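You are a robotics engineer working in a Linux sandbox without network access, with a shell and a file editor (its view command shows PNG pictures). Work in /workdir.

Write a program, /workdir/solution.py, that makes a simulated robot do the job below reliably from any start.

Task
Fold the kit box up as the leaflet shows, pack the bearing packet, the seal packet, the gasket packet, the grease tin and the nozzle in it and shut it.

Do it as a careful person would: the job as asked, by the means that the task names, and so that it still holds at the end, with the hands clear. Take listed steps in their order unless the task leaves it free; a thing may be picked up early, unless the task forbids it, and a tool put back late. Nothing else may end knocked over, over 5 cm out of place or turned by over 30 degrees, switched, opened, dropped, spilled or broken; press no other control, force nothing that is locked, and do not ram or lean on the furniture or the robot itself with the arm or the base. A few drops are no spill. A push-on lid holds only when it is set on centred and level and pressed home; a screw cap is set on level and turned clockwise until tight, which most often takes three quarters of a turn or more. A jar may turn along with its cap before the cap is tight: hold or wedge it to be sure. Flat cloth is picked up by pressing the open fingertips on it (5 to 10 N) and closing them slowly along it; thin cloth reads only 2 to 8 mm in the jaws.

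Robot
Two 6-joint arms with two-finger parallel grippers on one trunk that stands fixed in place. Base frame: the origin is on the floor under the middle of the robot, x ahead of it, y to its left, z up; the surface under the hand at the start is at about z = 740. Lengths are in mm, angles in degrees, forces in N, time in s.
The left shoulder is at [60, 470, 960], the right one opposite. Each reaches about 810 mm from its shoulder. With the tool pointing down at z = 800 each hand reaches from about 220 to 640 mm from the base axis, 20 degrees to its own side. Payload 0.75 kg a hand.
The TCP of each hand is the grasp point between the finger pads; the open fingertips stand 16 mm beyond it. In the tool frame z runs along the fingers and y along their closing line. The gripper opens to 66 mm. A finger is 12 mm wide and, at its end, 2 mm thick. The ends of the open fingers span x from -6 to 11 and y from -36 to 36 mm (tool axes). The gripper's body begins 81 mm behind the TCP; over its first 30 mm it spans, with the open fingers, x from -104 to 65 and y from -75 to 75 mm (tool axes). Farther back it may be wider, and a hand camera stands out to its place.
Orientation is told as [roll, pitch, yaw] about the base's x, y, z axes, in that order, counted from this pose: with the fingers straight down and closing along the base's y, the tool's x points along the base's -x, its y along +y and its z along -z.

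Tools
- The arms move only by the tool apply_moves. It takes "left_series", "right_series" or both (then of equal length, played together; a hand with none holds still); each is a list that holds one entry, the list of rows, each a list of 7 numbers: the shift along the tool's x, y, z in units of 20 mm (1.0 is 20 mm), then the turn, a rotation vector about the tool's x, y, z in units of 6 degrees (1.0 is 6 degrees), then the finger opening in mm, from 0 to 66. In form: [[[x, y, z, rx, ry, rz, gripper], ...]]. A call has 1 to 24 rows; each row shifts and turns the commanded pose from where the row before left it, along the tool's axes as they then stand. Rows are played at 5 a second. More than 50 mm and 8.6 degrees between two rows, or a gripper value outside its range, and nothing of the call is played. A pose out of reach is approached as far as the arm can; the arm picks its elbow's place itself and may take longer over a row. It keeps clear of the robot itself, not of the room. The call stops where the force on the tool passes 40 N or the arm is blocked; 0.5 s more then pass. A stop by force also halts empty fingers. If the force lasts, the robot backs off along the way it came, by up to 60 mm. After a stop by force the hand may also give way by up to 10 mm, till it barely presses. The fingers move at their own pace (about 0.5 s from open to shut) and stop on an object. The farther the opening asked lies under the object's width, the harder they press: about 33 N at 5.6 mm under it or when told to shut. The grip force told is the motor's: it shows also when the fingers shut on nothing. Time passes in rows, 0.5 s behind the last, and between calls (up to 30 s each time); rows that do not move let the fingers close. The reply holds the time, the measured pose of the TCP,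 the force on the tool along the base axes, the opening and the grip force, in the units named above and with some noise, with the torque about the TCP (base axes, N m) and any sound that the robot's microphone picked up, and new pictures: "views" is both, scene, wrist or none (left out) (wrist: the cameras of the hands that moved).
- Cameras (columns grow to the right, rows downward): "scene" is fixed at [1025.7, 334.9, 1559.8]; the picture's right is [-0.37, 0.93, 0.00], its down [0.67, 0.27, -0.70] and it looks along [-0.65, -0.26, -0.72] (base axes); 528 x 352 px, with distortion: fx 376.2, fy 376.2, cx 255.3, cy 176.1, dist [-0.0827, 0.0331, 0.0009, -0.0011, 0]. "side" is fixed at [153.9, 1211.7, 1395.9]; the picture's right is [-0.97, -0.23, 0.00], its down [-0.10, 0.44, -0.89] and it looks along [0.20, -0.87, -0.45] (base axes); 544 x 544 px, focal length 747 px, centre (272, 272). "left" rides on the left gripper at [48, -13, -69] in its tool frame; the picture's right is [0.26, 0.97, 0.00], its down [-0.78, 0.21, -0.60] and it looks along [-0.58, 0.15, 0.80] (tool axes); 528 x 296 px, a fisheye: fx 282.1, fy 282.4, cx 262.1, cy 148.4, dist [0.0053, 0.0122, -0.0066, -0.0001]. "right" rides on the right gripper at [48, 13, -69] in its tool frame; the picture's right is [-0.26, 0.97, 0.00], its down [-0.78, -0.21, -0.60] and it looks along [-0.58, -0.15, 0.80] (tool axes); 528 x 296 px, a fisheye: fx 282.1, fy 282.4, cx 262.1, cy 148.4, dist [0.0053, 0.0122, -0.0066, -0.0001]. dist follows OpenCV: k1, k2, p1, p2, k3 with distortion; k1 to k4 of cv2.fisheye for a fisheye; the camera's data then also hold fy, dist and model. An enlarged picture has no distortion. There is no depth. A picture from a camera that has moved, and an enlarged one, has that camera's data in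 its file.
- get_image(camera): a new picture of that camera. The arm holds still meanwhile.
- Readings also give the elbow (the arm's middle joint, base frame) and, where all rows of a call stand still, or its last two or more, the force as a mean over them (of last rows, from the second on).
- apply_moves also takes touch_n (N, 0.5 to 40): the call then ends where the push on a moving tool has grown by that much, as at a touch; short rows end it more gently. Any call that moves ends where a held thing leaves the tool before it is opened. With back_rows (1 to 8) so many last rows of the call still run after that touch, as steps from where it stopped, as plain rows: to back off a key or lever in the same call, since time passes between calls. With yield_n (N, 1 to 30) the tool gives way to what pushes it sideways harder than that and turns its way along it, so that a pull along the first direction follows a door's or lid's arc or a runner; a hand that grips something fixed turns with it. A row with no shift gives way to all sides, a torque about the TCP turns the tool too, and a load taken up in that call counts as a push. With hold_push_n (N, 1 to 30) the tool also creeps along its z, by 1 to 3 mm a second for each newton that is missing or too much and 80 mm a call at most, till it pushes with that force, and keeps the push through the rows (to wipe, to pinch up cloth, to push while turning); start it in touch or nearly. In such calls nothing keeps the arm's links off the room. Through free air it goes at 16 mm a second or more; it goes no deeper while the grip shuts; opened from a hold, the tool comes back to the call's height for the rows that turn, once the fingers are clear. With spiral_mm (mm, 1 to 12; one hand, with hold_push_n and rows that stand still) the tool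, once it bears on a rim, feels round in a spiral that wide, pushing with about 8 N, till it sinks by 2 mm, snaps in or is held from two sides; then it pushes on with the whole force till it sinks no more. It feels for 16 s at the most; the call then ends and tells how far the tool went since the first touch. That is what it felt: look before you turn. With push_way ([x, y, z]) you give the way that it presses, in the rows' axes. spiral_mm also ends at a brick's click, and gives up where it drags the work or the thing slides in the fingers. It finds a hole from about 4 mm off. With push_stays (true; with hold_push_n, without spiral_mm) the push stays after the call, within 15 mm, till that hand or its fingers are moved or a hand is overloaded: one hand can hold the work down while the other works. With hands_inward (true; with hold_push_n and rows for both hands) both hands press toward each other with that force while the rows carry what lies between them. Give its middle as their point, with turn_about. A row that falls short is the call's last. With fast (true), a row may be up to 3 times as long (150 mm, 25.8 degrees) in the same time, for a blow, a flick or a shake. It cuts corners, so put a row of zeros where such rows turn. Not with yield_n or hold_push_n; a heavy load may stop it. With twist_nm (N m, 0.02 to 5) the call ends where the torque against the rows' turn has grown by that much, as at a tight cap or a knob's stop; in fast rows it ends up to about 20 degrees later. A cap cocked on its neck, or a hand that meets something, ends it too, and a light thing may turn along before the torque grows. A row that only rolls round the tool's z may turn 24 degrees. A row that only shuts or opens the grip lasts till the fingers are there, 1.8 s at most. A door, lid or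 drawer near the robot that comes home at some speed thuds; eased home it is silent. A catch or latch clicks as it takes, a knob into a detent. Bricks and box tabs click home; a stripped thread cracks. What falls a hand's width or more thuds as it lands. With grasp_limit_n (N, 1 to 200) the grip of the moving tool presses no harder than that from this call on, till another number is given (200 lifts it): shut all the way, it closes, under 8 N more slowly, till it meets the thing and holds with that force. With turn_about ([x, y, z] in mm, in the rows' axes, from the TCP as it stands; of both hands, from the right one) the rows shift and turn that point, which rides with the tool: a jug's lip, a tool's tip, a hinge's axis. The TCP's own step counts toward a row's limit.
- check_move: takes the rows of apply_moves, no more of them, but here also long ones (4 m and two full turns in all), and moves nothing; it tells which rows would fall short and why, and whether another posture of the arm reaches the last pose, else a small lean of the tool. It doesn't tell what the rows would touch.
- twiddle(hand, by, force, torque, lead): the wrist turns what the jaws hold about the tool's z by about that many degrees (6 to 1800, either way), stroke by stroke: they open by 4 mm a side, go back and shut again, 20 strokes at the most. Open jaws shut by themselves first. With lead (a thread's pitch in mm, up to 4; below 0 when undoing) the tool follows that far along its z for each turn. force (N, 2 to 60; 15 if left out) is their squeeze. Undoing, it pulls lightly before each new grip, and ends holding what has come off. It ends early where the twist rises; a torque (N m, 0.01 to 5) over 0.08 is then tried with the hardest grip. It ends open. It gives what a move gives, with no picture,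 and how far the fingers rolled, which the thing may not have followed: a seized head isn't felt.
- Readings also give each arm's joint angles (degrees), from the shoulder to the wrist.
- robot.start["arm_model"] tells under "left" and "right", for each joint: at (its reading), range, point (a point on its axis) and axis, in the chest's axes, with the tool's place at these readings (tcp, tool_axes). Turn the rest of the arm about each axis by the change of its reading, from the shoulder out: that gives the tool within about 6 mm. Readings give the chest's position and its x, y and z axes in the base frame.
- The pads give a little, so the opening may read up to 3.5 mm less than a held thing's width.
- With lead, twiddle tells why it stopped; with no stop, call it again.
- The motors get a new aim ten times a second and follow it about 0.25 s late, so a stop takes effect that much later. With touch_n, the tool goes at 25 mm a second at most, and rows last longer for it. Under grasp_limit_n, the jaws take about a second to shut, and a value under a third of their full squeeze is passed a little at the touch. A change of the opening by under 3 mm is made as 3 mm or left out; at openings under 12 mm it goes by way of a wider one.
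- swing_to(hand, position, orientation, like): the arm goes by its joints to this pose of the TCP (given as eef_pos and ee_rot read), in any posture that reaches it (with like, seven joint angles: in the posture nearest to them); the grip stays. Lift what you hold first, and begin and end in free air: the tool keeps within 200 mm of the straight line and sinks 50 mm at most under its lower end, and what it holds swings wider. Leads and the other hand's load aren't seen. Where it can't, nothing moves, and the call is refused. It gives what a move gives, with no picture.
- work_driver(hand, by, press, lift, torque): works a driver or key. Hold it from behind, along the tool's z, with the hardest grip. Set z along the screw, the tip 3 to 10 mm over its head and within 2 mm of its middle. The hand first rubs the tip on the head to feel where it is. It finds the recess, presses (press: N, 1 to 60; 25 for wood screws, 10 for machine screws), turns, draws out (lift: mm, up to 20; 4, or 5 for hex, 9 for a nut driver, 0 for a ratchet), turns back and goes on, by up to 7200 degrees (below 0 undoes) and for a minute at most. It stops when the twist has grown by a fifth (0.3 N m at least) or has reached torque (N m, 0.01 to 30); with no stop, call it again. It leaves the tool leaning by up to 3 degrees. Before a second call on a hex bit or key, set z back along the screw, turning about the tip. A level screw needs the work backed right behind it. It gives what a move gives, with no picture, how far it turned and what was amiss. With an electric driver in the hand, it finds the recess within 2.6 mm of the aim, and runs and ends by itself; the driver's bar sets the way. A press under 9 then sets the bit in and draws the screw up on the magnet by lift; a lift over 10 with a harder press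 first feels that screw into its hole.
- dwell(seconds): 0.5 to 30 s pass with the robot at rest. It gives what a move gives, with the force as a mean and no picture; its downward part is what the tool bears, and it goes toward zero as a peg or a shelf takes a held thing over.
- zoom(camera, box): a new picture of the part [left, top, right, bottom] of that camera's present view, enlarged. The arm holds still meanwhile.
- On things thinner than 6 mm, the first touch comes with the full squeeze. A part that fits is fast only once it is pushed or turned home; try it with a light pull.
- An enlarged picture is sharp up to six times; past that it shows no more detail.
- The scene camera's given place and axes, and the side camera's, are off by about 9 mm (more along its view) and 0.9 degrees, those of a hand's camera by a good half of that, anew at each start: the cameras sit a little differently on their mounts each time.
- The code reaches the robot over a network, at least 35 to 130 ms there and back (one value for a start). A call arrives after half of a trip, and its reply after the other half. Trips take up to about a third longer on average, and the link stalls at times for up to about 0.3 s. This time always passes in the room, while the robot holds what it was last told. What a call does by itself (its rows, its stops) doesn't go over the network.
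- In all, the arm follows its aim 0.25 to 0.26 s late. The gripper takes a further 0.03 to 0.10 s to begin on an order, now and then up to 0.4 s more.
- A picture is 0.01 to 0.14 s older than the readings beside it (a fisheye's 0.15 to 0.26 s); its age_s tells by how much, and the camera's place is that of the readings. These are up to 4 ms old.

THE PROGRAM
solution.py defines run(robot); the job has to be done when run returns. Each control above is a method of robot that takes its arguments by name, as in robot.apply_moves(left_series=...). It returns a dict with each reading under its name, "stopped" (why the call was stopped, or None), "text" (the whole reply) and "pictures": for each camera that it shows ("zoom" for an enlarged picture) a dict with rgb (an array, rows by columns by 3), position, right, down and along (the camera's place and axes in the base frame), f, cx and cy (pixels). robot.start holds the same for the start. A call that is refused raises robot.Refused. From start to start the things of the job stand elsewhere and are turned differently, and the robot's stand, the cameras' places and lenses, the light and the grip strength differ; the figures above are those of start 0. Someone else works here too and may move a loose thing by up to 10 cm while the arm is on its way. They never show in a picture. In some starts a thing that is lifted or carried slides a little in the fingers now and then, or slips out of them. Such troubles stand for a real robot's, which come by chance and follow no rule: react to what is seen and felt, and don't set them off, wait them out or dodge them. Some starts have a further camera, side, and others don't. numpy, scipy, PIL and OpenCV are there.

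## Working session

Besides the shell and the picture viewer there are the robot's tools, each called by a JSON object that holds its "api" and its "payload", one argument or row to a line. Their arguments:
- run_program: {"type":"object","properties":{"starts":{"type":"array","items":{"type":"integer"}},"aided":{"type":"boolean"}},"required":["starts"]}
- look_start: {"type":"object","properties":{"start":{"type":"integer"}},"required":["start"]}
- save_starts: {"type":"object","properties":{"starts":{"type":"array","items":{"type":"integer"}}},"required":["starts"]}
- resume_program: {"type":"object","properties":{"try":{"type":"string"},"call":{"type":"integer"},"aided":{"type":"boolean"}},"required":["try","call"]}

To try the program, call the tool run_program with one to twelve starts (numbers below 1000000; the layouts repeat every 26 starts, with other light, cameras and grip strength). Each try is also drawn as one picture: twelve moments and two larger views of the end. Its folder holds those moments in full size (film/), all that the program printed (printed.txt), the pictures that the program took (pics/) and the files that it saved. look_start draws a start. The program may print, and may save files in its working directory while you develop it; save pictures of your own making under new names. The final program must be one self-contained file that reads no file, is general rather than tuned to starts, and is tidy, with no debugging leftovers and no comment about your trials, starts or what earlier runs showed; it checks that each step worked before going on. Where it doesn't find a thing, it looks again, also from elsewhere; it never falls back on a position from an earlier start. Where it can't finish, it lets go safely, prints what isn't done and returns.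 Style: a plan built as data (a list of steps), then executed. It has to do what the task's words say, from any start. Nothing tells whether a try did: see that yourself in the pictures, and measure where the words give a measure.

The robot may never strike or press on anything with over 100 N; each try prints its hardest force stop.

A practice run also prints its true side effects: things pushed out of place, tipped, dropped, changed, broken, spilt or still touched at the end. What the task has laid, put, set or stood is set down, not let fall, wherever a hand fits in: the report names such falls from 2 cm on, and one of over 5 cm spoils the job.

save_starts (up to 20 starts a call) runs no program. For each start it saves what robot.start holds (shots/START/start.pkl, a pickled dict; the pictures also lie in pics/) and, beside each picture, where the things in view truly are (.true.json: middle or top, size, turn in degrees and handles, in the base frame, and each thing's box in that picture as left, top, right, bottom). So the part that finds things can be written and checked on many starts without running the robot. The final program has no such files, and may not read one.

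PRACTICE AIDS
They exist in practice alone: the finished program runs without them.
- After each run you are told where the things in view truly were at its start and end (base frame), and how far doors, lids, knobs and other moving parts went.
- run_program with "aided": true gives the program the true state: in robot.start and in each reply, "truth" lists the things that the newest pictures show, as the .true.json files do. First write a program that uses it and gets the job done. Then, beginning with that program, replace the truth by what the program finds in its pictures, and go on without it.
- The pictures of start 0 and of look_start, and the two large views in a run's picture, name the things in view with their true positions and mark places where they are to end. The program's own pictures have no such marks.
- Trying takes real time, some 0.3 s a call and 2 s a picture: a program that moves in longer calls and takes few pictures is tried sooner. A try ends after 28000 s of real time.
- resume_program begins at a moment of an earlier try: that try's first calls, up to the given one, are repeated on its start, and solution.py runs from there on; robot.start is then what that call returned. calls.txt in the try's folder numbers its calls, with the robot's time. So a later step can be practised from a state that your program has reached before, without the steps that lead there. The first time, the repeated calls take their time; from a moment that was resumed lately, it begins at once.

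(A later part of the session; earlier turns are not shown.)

View /workdir/tmp/m.png

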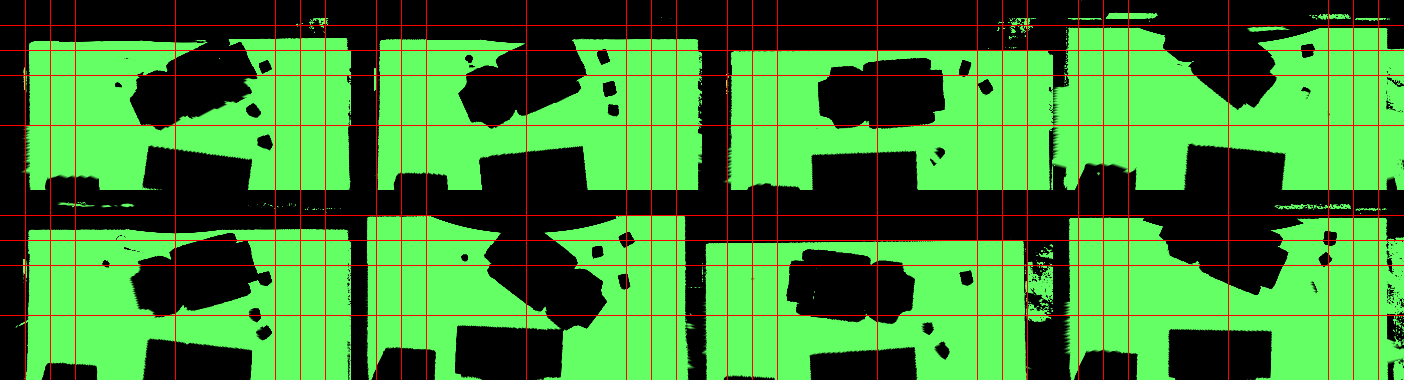

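```bash
cd /workdir; ls; ls dev old old/dev1 tmp; wc -l dev/*.py old/*.py; cat dev/build.sh
```

```text
__pycache__
dev
old
pics
runs
shots
solution.py
start0
tmp
dev:
base0.py
base1.py
box.py
build.sh
calib.py
core.py
devkit.py
flat.py
fold.py
job.py
parts.py
track.py
vision.py
work.py

old:
dev1
lid.py
over.py

old/dev1:
base0.py
base1.py
box.py
build.sh
calib.py
core.py
devkit.py
flat.py
fold.py
parts.py
track.py
vision.py
work.py

tmp:
an.py
cal.py
crop.py
dry.py
e.py
fing.py
fits.pkl
lg
lid.py
m.png
mont.py
o1
o2
ov.py
ov0.png
ov1.png
ov2.png
over.py
rect.png
rect.py
shots.py
stiff.py
t.py
t2.py
t3.py
t4.py
top.py
views.py
   31 dev/base0.py
  113 dev/base1.py
   68 dev/box.py
   66 dev/calib.py
  371 dev/core.py
  119 dev/devkit.py
   49 dev/flat.py
  128 dev/fold.py
   54 dev/job.py
  117 dev/parts.py
  202 dev/track.py
  204 dev/vision.py
  129 dev/work.py
  104 old/lid.py
   13 old/over.py
 1768 total
#!/bin/bash
cd /workdir; cat dev/core.py dev/box.py dev/vision.py dev/calib.py dev/track.py dev/parts.py dev/fold.py dev/work.py dev/devkit.py "$@" > solution.py; python3 -m py_compile solution.py
```

```bash
cd /workdir; cat dev/core.py
```

```text
import cv2
import numpy as np
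from scipy import ndimage
from scipy.optimize import least_squares
from scipy.spatial.transform import Rotation

# ---------------------------------------------------------------- geometry

EX, EY, EZ = np.eye(3)
DOWN = np.diag([-1.0, 1.0, -1.0])
MIRROR = np.diag([1.0, -1.0, 1.0])
BENCH_Z = 740.0


class Failed(Exception):
    """A step that could not be done."""


class Stopped(Failed):
    """A move that the robot broke off."""


def vec(*values):
    return np.array(values, float)


def unit(v):
    v = np.asarray(v, float)
    return v / np.linalg.norm(v)


def turn_by(rotvec):
    """Rotation matrix of a rotation vector in degrees."""
    return cv2.Rodrigues(np.radians(np.asarray(rotvec, float)))[0]


def turn(axis, degrees):
    return turn_by(np.asarray(axis, float) * degrees)


def turn_of(matrix):
    """Rotation vector in degrees of a rotation matrix."""
    return np.degrees(Rotation.from_matrix(matrix).as_rotvec())


def wrap(degrees):
    return (degrees + 180.0) % 360.0 - 180.0


def cos_sin(degrees):
    return np.cos(np.radians(degrees)), np.sin(np.radians(degrees))


def tool_axes(along, eye):
    """Tool orientation with the fingers along one direction and the camera's side toward another."""
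    z = unit(along)
    x = unit(eye - z * np.dot(eye, z))
    return np.column_stack([x, np.cross(z, x), z])


def leaning(toward, degrees):
    """The fingers' direction: down, but pointing by some degrees toward a level direction."""
    c, s = cos_sin(degrees)
    return s * unit(toward) - c * EZ


class Pose:
    """A rigid frame: origin p and axes R (columns)."""

    def __init__(self, p, R):
        self.p, self.R = np.asarray(p, float), R

    def __mul__(self, other):
        return Pose(self.p + self.R @ other.p, self.R @ other.R)

    def __call__(self, points):
        return np.asarray(points, float) @ self.R.T + self.p

    def inverse(self):
        return Pose(-self.R.T @ self.p, self.R.T)

    def shifted(self, shift):
        return Pose(self.p + shift, self.R)

    def nudged(self, six):
        """Shifted, and turned about its own origin, along the outer axes."""
        return Pose(self.p + six[:3], turn_by(six[3:]) @ self.R)

    def minus(self, other):
        return np.r_[self.p - other.p, turn_of(self.R @ other.R.T)]

    def about(self, point, axis, degrees):
        R = turn(axis, degrees)
        return Pose(point + R @ (self.p - point), R @ self.R)


def on_bench(x, y, yaw):
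    return Pose([x, y, BENCH_Z], turn(EZ, yaw))


def placed(point, R, spot):
    """The tool pose of orientation R that has the tool's own point 'spot' at 'point'."""
    return Pose(np.asarray(point, float) - R @ spot, R)


# ---------------------------------------------------------------- the arms

SHOULDER = vec(60, -470, 960)
FLANGE = turn(EY, -90) @ DOWN
JOINT_LOW = vec(-170, -95, 22, -170, -100, -170)
JOINT_HIGH = vec(170, 67, 174, 170, 121, 170)
JOINT_FRICTION = vec(0.26, 0.75, 0.54, 0.27, 0.16, 0.42)
JOINT_STIFFNESS = vec(0.75, 4.6, 3.96, 1.36, 0.65, 0.18)
JOINT_PACE = vec(4, 4, 5, 7, 6, 7)
TIP = vec(3.3, 0, 16)
NO_PUSH = np.zeros(3)


def forward(hand, q):
    waist = turn(EZ, q[0])
    forearm = waist @ turn(EY, q[1] + q[2] - 90)
    wrist = SHOULDER + waist @ turn(EY, q[1]) @ vec(60, 0, 300) + 300 * forearm[:, 0]
    R = forearm @ turn(EX, q[3]) @ turn(EY, q[4]) @ turn(EX, q[5]) @ FLANGE
    p = wrist + 200 * R[:, 2]
    return Pose(p, R) if hand == "right" else Pose(MIRROR @ p, MIRROR @ R @ MIRROR)


def inverse(hand, pose, near=None):
    """Joint angles for a tool pose, the wrist as near to 'near' as can be; None out of reach."""
    p, R = (pose.p, pose.R) if hand == "right" else (MIRROR @ pose.p, MIRROR @ pose.R @ MIRROR)
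    wrist = p - 200 * R[:, 2] - SHOULDER
    upper, span = np.hypot(60, 300), np.linalg.norm(wrist)
    if not 60 < span < upper + 299:
        return None
    lift = np.degrees(np.arcsin(wrist[2] / span) + np.arccos((upper**2 + span**2 - 9e4) / (2 * upper * span)))
    bend = np.degrees(np.arccos((upper**2 + 9e4 - span**2) / (600 * upper)))
    q = [np.degrees(np.arctan2(wrist[1], wrist[0])), 78.69 - lift, 191.31 - bend]
    M = (turn(EZ, q[0]) @ turn(EY, q[1] + q[2] - 90)).T @ R @ FLANGE.T
    roll, pitch, spin = np.degrees([np.arctan2(M[1, 0], -M[2, 0]), np.arccos(np.clip(M[0, 0], -1, 1)),
                                    np.arctan2(M[0, 1], M[0, 2])])
    ways = [np.r_[q, roll, pitch, spin], np.r_[q, wrap(roll + 180), -pitch, wrap(spin + 180)]]
    return min(ways, key=lambda way: abs(way[3] - (0 if near is None else near[3])))


def sag(q):
    """How far the joints hang behind their command under the arm's weight."""
    upper = 0.306 * np.sin(np.radians(q[1] + 11.3))
    fore = 0.3 * np.cos(np.radians(q[1] + q[2] - 90))
    hand = 0.2 * forward("right", np.r_[0, q[1:]]).R[0, 2]
    return vec(0, 0.13 + 3.83 * upper + 0.59 * fore + 0.56 * hand, -0.26 + 2.93 * fore + 1.2 * hand, 0, 0, 0)


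def give(hand, q, force):
    """How far the joints give way while the fingertips push with a force."""
    here = forward(hand, q)(TIP)
    levers = np.array([forward(hand, q + 0.01 * e)(TIP) - here for e in np.eye(6)]) / np.radians(0.01) / 1000
    return levers @ force / JOINT_STIFFNESS


def clearance(pose, opening, points):
    """How far the hand stays from some points, and its body from the bench."""
    x, y, z = pose.inverse()(points).T
    up = TIP[2] - z
    fingers = np.max([-up, -1.6 - 0.36 * up - x, x - 8.2 - 0.2 * up, np.abs(y) - opening / 2 - 2 - 0.445 * up, up - 100], 0)
    body = np.max([z + 75, -230 - z, -104 - x, x - 68, np.abs(y) - 75], 0)
    corners = pose([(-104, 75, -81), (-104, -75, -81), (68, 75, -75), (68, -75, -75)])
    return min(fingers.min(), body.min(), corners[:, 2].min() - BENCH_Z)


class Arm:
    """One arm: what it reads, what it has been told, and the errors that calibration has found in it."""

    def __init__(self, name):
        self.name = name
        self.sign = 1 if name == "left" else -1
        self.shoulder = SHOULDER * (1, -self.sign, 1)
        self.errors = np.zeros(18)
        self.side = np.zeros(6)
        self.trim = np.zeros(6)
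        self.grip = self.width = 66.0
        self.push = NO_PUSH
        self.lost = True
        self.reading = self.goal = self.command = self.squeeze = self.fingers = None

    def read(self, reply):
        q = np.delete(np.array(reply[self.name + "_joint angles"], float), 2)
        told = Pose(reply[self.name + "_eef_pos"],
                    Rotation.from_euler("xyz", reply[self.name + "_ee_rot"], degrees=True).as_matrix() @ DOWN)
        here = forward(self.name, q)
        weight = vec(10, 10, 10, 20, 20, 20)
        slopes = np.column_stack([forward(self.name, q + 0.01 * e).minus(here) * 100 * weight for e in np.eye(6)])
        self.reading = q + np.linalg.solve(slopes.T @ slopes + 400 * np.eye(6), slopes.T @ (told.minus(here) * weight))
        self.width = reply[self.name + "_width"]
        self.squeeze = reply[self.name + "_gripper_force"]
        self.force = np.array(reply[self.name + "_wrist_force"], float)  # dev

    def joints(self):
        return self.reading + self.errors[:6] - self.errors[12:] * self.side

    def pose(self):
        """Where the tool truly is."""
        return forward(self.name, self.joints())

    def target(self):
        """Where the tool was last sent."""
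        return forward(self.name, self.goal)

    def away(self, point):
        """The level direction from the shoulder to a point."""
        return unit(np.r_[point[:2] - self.shoulder[:2], 0])

    def mount(self, errors=None):
        """The hand camera in the tool frame."""
        s = self.sign
        along = unit(vec(-0.577, 0.153 * s, 0.802))
        right = unit(np.cross(along, EZ)) * (1 if np.cross(along, EZ)[1] > 0 else -1)
        nominal = Pose([48, -13 * s, -69], np.column_stack([right, np.cross(along, right), along]))
        return nominal.nudged((self.errors if errors is None else errors)[6:12])

    def solve(self, pose, near=None):
        q = inverse(self.name, pose, self.goal if near is None else near)
        if q is None or np.any(q - self.errors[:6] < JOINT_LOW) or np.any(q - self.errors[:6] > JOINT_HIGH):
            return None
        return q

    def strain(self, poses):
        """How near a way comes to the end of the reach, a straight wrist or a joint's stop: 0 is far, 1 is close."""
        q, worst = np.zeros(6), 0.0
        for pose in poses:
            q = self.solve(pose, q)
            if q is None:
                return 9.0
            reach = np.linalg.norm(pose.p - 200 * pose.R[:, 2] - self.shoulder)
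            worst = max(worst, (reach - 565) / 35, (32 - q[4]) / 20, (abs(q[5]) - 130) / 35, (abs(q[3]) - 70) / 50)
        return worst

    def rows_to(self, q, grip, push=NO_PUSH):
        """Rows that bring the joints truly to q: the command leads by the sag, the play, the friction and the push."""
        self.side = np.clip(self.side + (q - self.goal) / 0.06, -1, 1)
        self.goal, self.grip, self.push = q, grip, push
        lead = (JOINT_FRICTION + self.errors[12:]) * self.side - sag(q) + self.trim
        if np.any(push):
            lead = lead + give(self.name, q, push)
        aim = forward(self.name, q - self.errors[:6] + lead)
        shift, spin = aim.p - self.command.p, turn_of(self.command.R.T @ aim.R)
        count = max(1, int(np.ceil(max(np.linalg.norm(shift) / 49, np.linalg.norm(spin) / 8.5))))
        rows = []
        for i in range(count):
            axes = self.command.R @ turn_by(spin * i / count)
            rows.append([float(v) for v in np.r_[axes.T @ shift / count / 20, spin / count / 6, grip]])
        self.command = aim
        return rows


class Rig:
    """Both arms, moved in true coordinates."""

    def __init__(self, robot, obstacles):
        self.robot, self.obstacles = robot, obstacles
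        self.left, self.right = self.arms = Arm("left"), Arm("right")
        self.heard = ""
        self.take(robot.start)

    def take(self, reply):
        self.reply = reply
        self.heard += reply["text"]
        for arm in self.arms:
            arm.read(reply)

    def swing(self, arm, pose):
        """Go through free air to a pose; this also fixes the command, which rows can only shift."""
        q, before = arm.solve(pose, np.zeros(6)), arm.joints()
        if q is None:
            raise Failed(f"the {arm.name} hand can't reach {pose.p.round()}")
        arm.command = forward(arm.name, q - arm.errors[:6] - sag(q))
        orientation = Rotation.from_matrix(arm.command.R @ DOWN).as_euler("xyz", degrees=True)
        self.take(self.robot.swing_to(hand=arm.name, position=arm.command.p.tolist(), orientation=orientation.tolist(),
                                      like=np.insert(q, 2, 0).tolist()))
        arm.side, arm.trim, arm.push, arm.lost = np.sign(q - before), np.zeros(6), NO_PUSH, False
        arm.goal = arm.joints()

    def play(self, tracks, rest=0, **options):
        """Play {arm: [(joint angles, opening, push), ...]}, a row each, both arms in step; False if a row fell short."""
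        series = {arm: [] for arm in tracks}
        for i in range(max(map(len, tracks.values())) + rest):
            steps = {arm: arm.rows_to(*track[min(i, len(track) - 1)]) for arm, track in tracks.items()}
            for arm, rows in steps.items():
                series[arm] += rows + [[0.0] * 6 + [arm.grip]] * (max(map(len, steps.values())) - len(rows))
        for i in range(0, len(next(iter(series.values()))), 24):
            self.take(self.robot.apply_moves(**{arm.name + "_series": [rows[i:i + 24]] for arm, rows in series.items()},
                                             **options))
            if self.reply["stopped"] or "out of reach" in self.reply["text"]:
                for arm in self.arms if self.reply["stopped"] else tracks:
                    arm.goal, arm.push, arm.lost = arm.joints(), NO_PUSH, True
                    arm.command = forward(arm.name, arm.reading - sag(arm.goal))
                if self.reply["stopped"]:
                    raise Stopped(self.reply["stopped"])
                return False
        return True

    def line(self, arm, poses, grip=None, pace=20.0, spin=6.0, push=NO_PUSH):
        """The track along straight lines through poses, at so many mm and degrees a row."""
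        track, here, q, pushed = [], arm.target(), arm.goal, arm.push
        grips = grip if isinstance(grip, list) else [arm.grip if grip is None else grip] * len(poses)
        for pose, opening, force in zip(poses, grips, push if isinstance(push, list) else [push] * len(poses)):
            step = pose.minus(here)
            count = max(1, int(np.ceil(max(np.linalg.norm(step[:3]) / pace, np.linalg.norm(step[3:]) / spin,
                                           np.linalg.norm(force - pushed) / 3) - 0.01)))
            for i in range(1, count + 1):
                q = arm.solve(here.nudged(step * i / count), q)
                if q is None:
                    raise Failed(f"the {arm.name} hand can't reach {pose.p.round()}")
                track.append((q, float(opening), pushed + (force - pushed) * i / count))
            here, pushed = pose, force
        return track

    @staticmethod
    def arc(arm, start, end):
        """Joint angles from 'start' to 'end', a row each, all joints turning evenly."""
        way = [forward(arm.name, q) for q in np.linspace(start, end, 13)]
        steps = 12 * np.array([b.minus(a) for a, b in zip(way, way[1:])])
        count = np.ceil(max(np.max(np.abs(end - start) / JOINT_PACE), np.linalg.norm(steps[:, :3], axis=1).max() / 38,
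                            np.linalg.norm(steps[:, 3:], axis=1).max() / 7.5, 1))
        return list(np.linspace(start, end, int(count) + 1))

    def move(self, arm, poses, grip=None, pace=20.0, spin=6.0, push=NO_PUSH, **options):
        return self.play({arm: self.line(arm, poses if isinstance(poses, list) else [poses], grip, pace, spin, push)}, **options)

    def travel(self, arm, pose, grip=None, rest=0):
        """Go to a pose through free air, by way of higher places where something is between."""
        if arm.lost:
            try:
                self.swing(arm, arm.pose().shifted(15 * EZ))
            except (Failed, self.robot.Refused):
                pass
        grip, points, start = arm.grip if grip is None else float(grip), self.obstacles(), arm.target()
        end, best = arm.solve(pose, np.zeros(6)), (-np.inf, None)
        if end is None:
            raise Failed(f"the {arm.name} hand can't reach {pose.p.round()}")
        for level in min(start.p[2], pose.p[2]) + vec(0, 30, 60, 95, 130, 170):
            a, b = (arm.solve(each.shifted((level - each.p[2]) * EZ), q) if level > each.p[2] else q
                    for each, q in ((start, arm.goal), (pose, end)))
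            if a is not None and b is not None:
                across = self.arc(arm, a, b)
                room = min(min(clearance(each, max(grip, arm.grip), points), each(TIP)[2] - BENCH_Z - 10)
                           for each in (forward(arm.name, q) for q in across))
                if room > best[0]:
                    best = room, ((self.arc(arm, arm.goal, a)[1:] if a is not arm.goal else []) + across
                                  + (self.arc(arm, b, end) if b is not end else []))
                if room > 15:
                    break
        if best[0] < 8: log("   tight travel", arm.name, round(best[0]), start.p, pose.p)  # dev
        arm.trim = np.zeros(6)
        return self.play({arm: [(q, grip, NO_PUSH) for q in best[1]]}, rest)

    def picture(self, arm):
        """A picture of a hand's camera, and where that camera truly is."""
        picture = self.robot.get_image(camera=arm.name)["pictures"][arm.name]
        keep_shot(self, arm, picture)  # dev
        return picture, arm.pose() * arm.mount()

    def settle(self, arm, within=0.8):
        """In free air, take out what the joints still miss of their goal."""
        for _ in range(3):
            if np.linalg.norm(arm.pose().p - arm.target().p) < within:
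                return
            miss = arm.goal - arm.reading - arm.errors[:6] + arm.errors[12:] * arm.side
            goal, arm.goal = arm.goal, arm.goal - miss
            arm.trim += np.where(np.abs(miss) > 0.12, miss, miss * (miss * arm.side > 0))
            arm.goal = np.where(np.abs(miss) > 0.12, arm.goal, goal)
            self.play({arm: [(goal, arm.grip)]}, rest=1)
```

```bash
cd /workdir; cat dev/box.py dev/job.py dev/calib.py
```

```text
# ---------------------------------------------------------------- the box

CARD = 3.0
SIDES = {1: "far", -1: "near"}


def both_halves(half):
    return half + [(-x, y) for x, y in half[::-1]]


def panel_table():
    """For each panel: its parent, a point of its crease, the way to its free edge and its outline, all in the flat blank."""
    table = {
        "base": (None, None, None, both_halves([(86.5, 81.5), (86.5, -81.5)])),
        "front wall": ("base", (0, 81.5), (0, 1), both_halves([(87.7, 81.5), (87.7, 128.5)])),
        "wall top": ("front wall", (0, 128.5), (0, 1), both_halves([(83, 128.5), (83, 135.3)])),
        "inner wall": ("wall top", (0, 135.3), (0, 1),
                       both_halves([(83, 135.3), (80.7, 180), (65, 180), (63, 183), (32, 183), (30, 180)])),
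        "back wall": ("base", (0, -81.5), (0, -1), both_halves([(86.5, -81.5), (86.5, -129)])),
        "lid": ("back wall", (0, -129), (0, -1), both_halves([(82.3, -129), (82.3, -282.6)])),
        "lid flap": ("lid", (0, -282.6), (0, -1), both_halves([(77, -282.6), (65.7, -321.5)]))}
    for s, word in SIDES.items():
        for name, parent, (x, y), (dx, dy), outline in [
                ("side", "base", (86.5, 0), (1, 0), [(86.5, 78.6), (133.2, 78.6), (133.2, -78.6), (86.5, -78.6)]),
                ("front ear", word + " side", (110.5, 78.6), (0, 1),
                 [(89.6, 78.6), (89.6, 137.7), (121.5, 137.7), (131.5, 118), (131.5, 78.6)]),
                ("back ear", word + " side", (110.5, -78.6), (0, -1),
                 [(89.6, -78.6), (89.6, -132.7), (121.5, -132.7), (131.5, -113), (131.5, -78.6)]),
                ("wing", "lid", (82.3, -220), (1, 0), [(82.3, -135.5), (90, -137), (100.5, -146.5), (111, -160),
                                                       (121, -178), (121, -260.6), (82.3, -275.3)])]:
            table[f"{word} {name}"] = (parent, (s * x, y), (s * dx, dy), [(s * x, y) for x, y in outline])
    return table


PANELS = panel_table()
FLAPS = list(PANELS)[1:]
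FLAP_WIDTH = {"side": 46.7, "wing": 38.7, "flap": 38.9, "wall": 44.7, "top": 51.5}


class Box:
    """The box as last seen: its place on the bench and the angle of each crease.

    In its own frame x points away from the robot and y to the front wall, whichever way round it lies."""

    def __init__(self, place, angles=None):
        self.place = np.array(place, float)
        self.angles = dict(angles or dict.fromkeys(FLAPS, 0.0))
        self.flip = 1 if abs(wrap(place[2])) < 90 else -1

    def base(self):
        return on_bench(*self.place) * Pose(np.zeros(3), np.diag([self.flip, 1.0, 1.0]))

    def frames(self, changes=None):
        """For each panel the pose that takes it from the flat blank to where it is, or would be with other angles."""
        frames, angles = {"base": self.base()}, {**self.angles, **(changes or {})}
        for name in FLAPS:
            parent, point, out, _ = PANELS[name]
            fold = Pose(np.zeros(3), np.eye(3)).about(vec(*point, CARD / 2), vec(out[1], -out[0], 0), angles[name])
            frames[name] = frames[parent] * fold
        return frames

    def at(self, x, y, z=0.0):
        return self.base()(vec(x, y, z))

    def way(self, x, y, z=0.0):
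        return self.base().R @ vec(x, y, z)


# ---------------------------------------------------------------- the job's state

HOME_X = 400.0
HOVER = 75.0


class Job:
    """The robot, and what it knows of the box and the parts.

    The fore arm is the one on the front wall's side, the aft arm the one on the lid's."""

    def __init__(self, robot):
        self.rig = Rig(robot, self.obstacles)
        self.parts = kit()
        self.surveys = []
        self.box = self.home = self.fore = self.aft = None

    def adopt(self, box):
        self.box, self.home = box, vec(HOME_X, 0, 90 - 90 * box.flip)
        self.fore, self.aft = self.rig.arms[::box.flip]

    def obstacles(self, but=None):
        """Points on the box's edges and on the parts."""
        points = [np.zeros((1, 3))] + [on_bench(*part.place)(part.outside) for part in self.parts.values()
                                       if part.place is not None and part is not but]
        return np.vstack(points + ([carried_by(stacked(self.box), EDGE_PANEL, EDGE_POINT)] if self.box else []))

    def make_way(self, arm):
        """Take the other hand to its rest, unless it is holding something down."""
        other = self.fore if arm is self.aft else self.aft
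        if not np.any(other.push) and np.linalg.norm(other.pose().p - rest_pose(other).p) > 30:
            self.rig.travel(other, rest_pose(other))

    def look(self, arm, *worked, y=None):
        """Look at the box from two sides. Each of 'worked' names a crease that was handled, or two that follow each other."""
        self.make_way(arm)
        worked = tuple((names,) if isinstance(names, str) else names for names in worked)
        y = (50 if arm is self.fore else -180) if y is None else y
        distance = 310 + max(self.obstacles()[:, 2].max() - BENCH_Z - 70, 0)
        sights, best = [], (None, 0.0)
        for views, reach, swing in ((((10, -5), (-45, -135)), 55, 9), (((-10, -70),), 130, 30)):
            poses = [look_pose(arm, self.box.at(x, y), distance + reach - 55, heading, -20) for x, heading in views]
            for pose in sorted(poses, key=lambda pose: np.linalg.norm(pose.minus(arm.target())[3:])):
                self.rig.travel(arm, pose, 66, rest=1)
                sights.append(Sight(*self.rig.picture(arm), arm.fingers))
            best = max(best, track_box(self.box, sights, worked, reach, swing), key=lambda found: found[1])
            if best[1] > 0.72:
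                break
        log_look(self, best, sights, worked)  # dev
        if best[1] < 0.55:
            raise Failed("the box can't be made out")
        self.box.place, self.box.angles = best[0].place, best[0].angles


def rest_pose(arm):
    return Pose([290, 400 * arm.sign, 960], DOWN)


def look_pose(arm, point, distance, heading, slant, roll=0.0):
    """A tool pose whose camera sees 'point' above the fingertips from 'distance' away, tipped outward as far as the reach asks."""
    R, mount = turn(EZ, heading * arm.sign) @ turn(EY, slant) @ turn(EX, roll * arm.sign) @ DOWN, arm.mount()
    upright = Pose(point - R @ (mount.p + distance * mount.R @ unit(vec(0, -0.1, 1))), R)
    poses = [upright.about(point, np.cross(arm.away(point), EZ), tilt) for tilt in (0, 5, -5, 10, -10, 15, -15, 20, 25, 30, 35, 40)]
    return min(poses, key=lambda pose: max(arm.strain([pose]), 0.85) + (pose.p[0] < 215 and pose.p[2] < 905 and abs(pose.p[1]) < 330))


CALIBRATION_LOOKS = [(0, 0, 300, 0), (-55, -10, 260, 12), (-110, -5, 240, -10), (-150, -25, 230, 15), (-60, -25, 215, -20),
                     (20, -15, 230, 10)]


def find_blank_first(job):
    """Look for the flat blank with the fixed cameras, and with the hands' too if those don't show it well."""
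    rig = job.rig
    for arm in rig.arms:
        rig.swing(arm, rest_pose(arm))
    views = [View(rig.robot.get_image(camera=name)["pictures"][name]) for name in ("scene", "side") if name in rig.robot.start["pictures"]]
    place, score = find_blank(views)
    if score < 0.45:
        for arm in rig.arms:
            rig.travel(arm, look_pose(arm, vec(420, 40 * arm.sign, BENCH_Z), 420, -60, -5), 66, rest=1)
            views.append(View(*rig.picture(arm)))
            rig.travel(arm, rest_pose(arm))
        place, score = find_blank(views)
    log("blank", place, score)  # dev
    if score < 0.15:
        raise Failed("the blank isn't to be seen")
    job.adopt(Box(place))


def calibrate(job):
    """Look at the flat blank from all sides with both hands, which tells the arms' errors and the blank's place."""
    rig, place, looks, fingers = job.rig, job.box.place, [], []
    for arm in rig.arms:
        pictures = []
        for k, (heading, slant, distance, roll) in enumerate(CALIBRATION_LOOKS):
            blank = on_bench(*place)
            point = max((blank(vec(x, y, 0)) for x in (-1, 1) for y in (20, -130)), key=lambda p: p[1] * arm.sign)
            rig.travel(arm, look_pose(arm, np.maximum(point, (340, -999, 0)), distance, heading, slant, roll), 66, rest=1)
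            view = View(rig.picture(arm)[0])
            pictures.append(view.rgb)
            if k == 0:
                offset, information, share = fit_fingers(view, arm.mount(np.zeros(18)), arm.width)
                log("fingers", offset, share)  # dev
                if share > 0.6:
                    fingers.append((arm, offset, whitener(information, vec(0.3, 0.3, 0.3, 0.1, 0.1, 0.1))))
                    arm.errors[6:12] = offset
            doubt = vec(15, 15, 15, 4, 4, 4) / (1 + k)**0.5
            camera, information, count, share = fit_blank(view, blank.inverse() * arm.pose() * arm.mount(), doubt)
            if count > 60 and share > 0.5:
                looks.append((arm, arm.reading, arm.side, camera, whitener(information, LOOK_SLOP)))
                place, misses = solve_errors(rig.arms, place, looks, fingers)
            else: log("look lost", k, count, share)  # dev
        arm.fingers = finger_mask(pictures)
        rig.travel(arm, rest_pose(arm))
        if sum(look[0] is arm for look in looks) < 3:
            raise Failed(f"the {arm.name} camera doesn't make out the blank")
        log(arm.name, place, arm.errors[:12].round(1).tolist(), misses.std().round(2))  # dev
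    job.adopt(Box(place))
```

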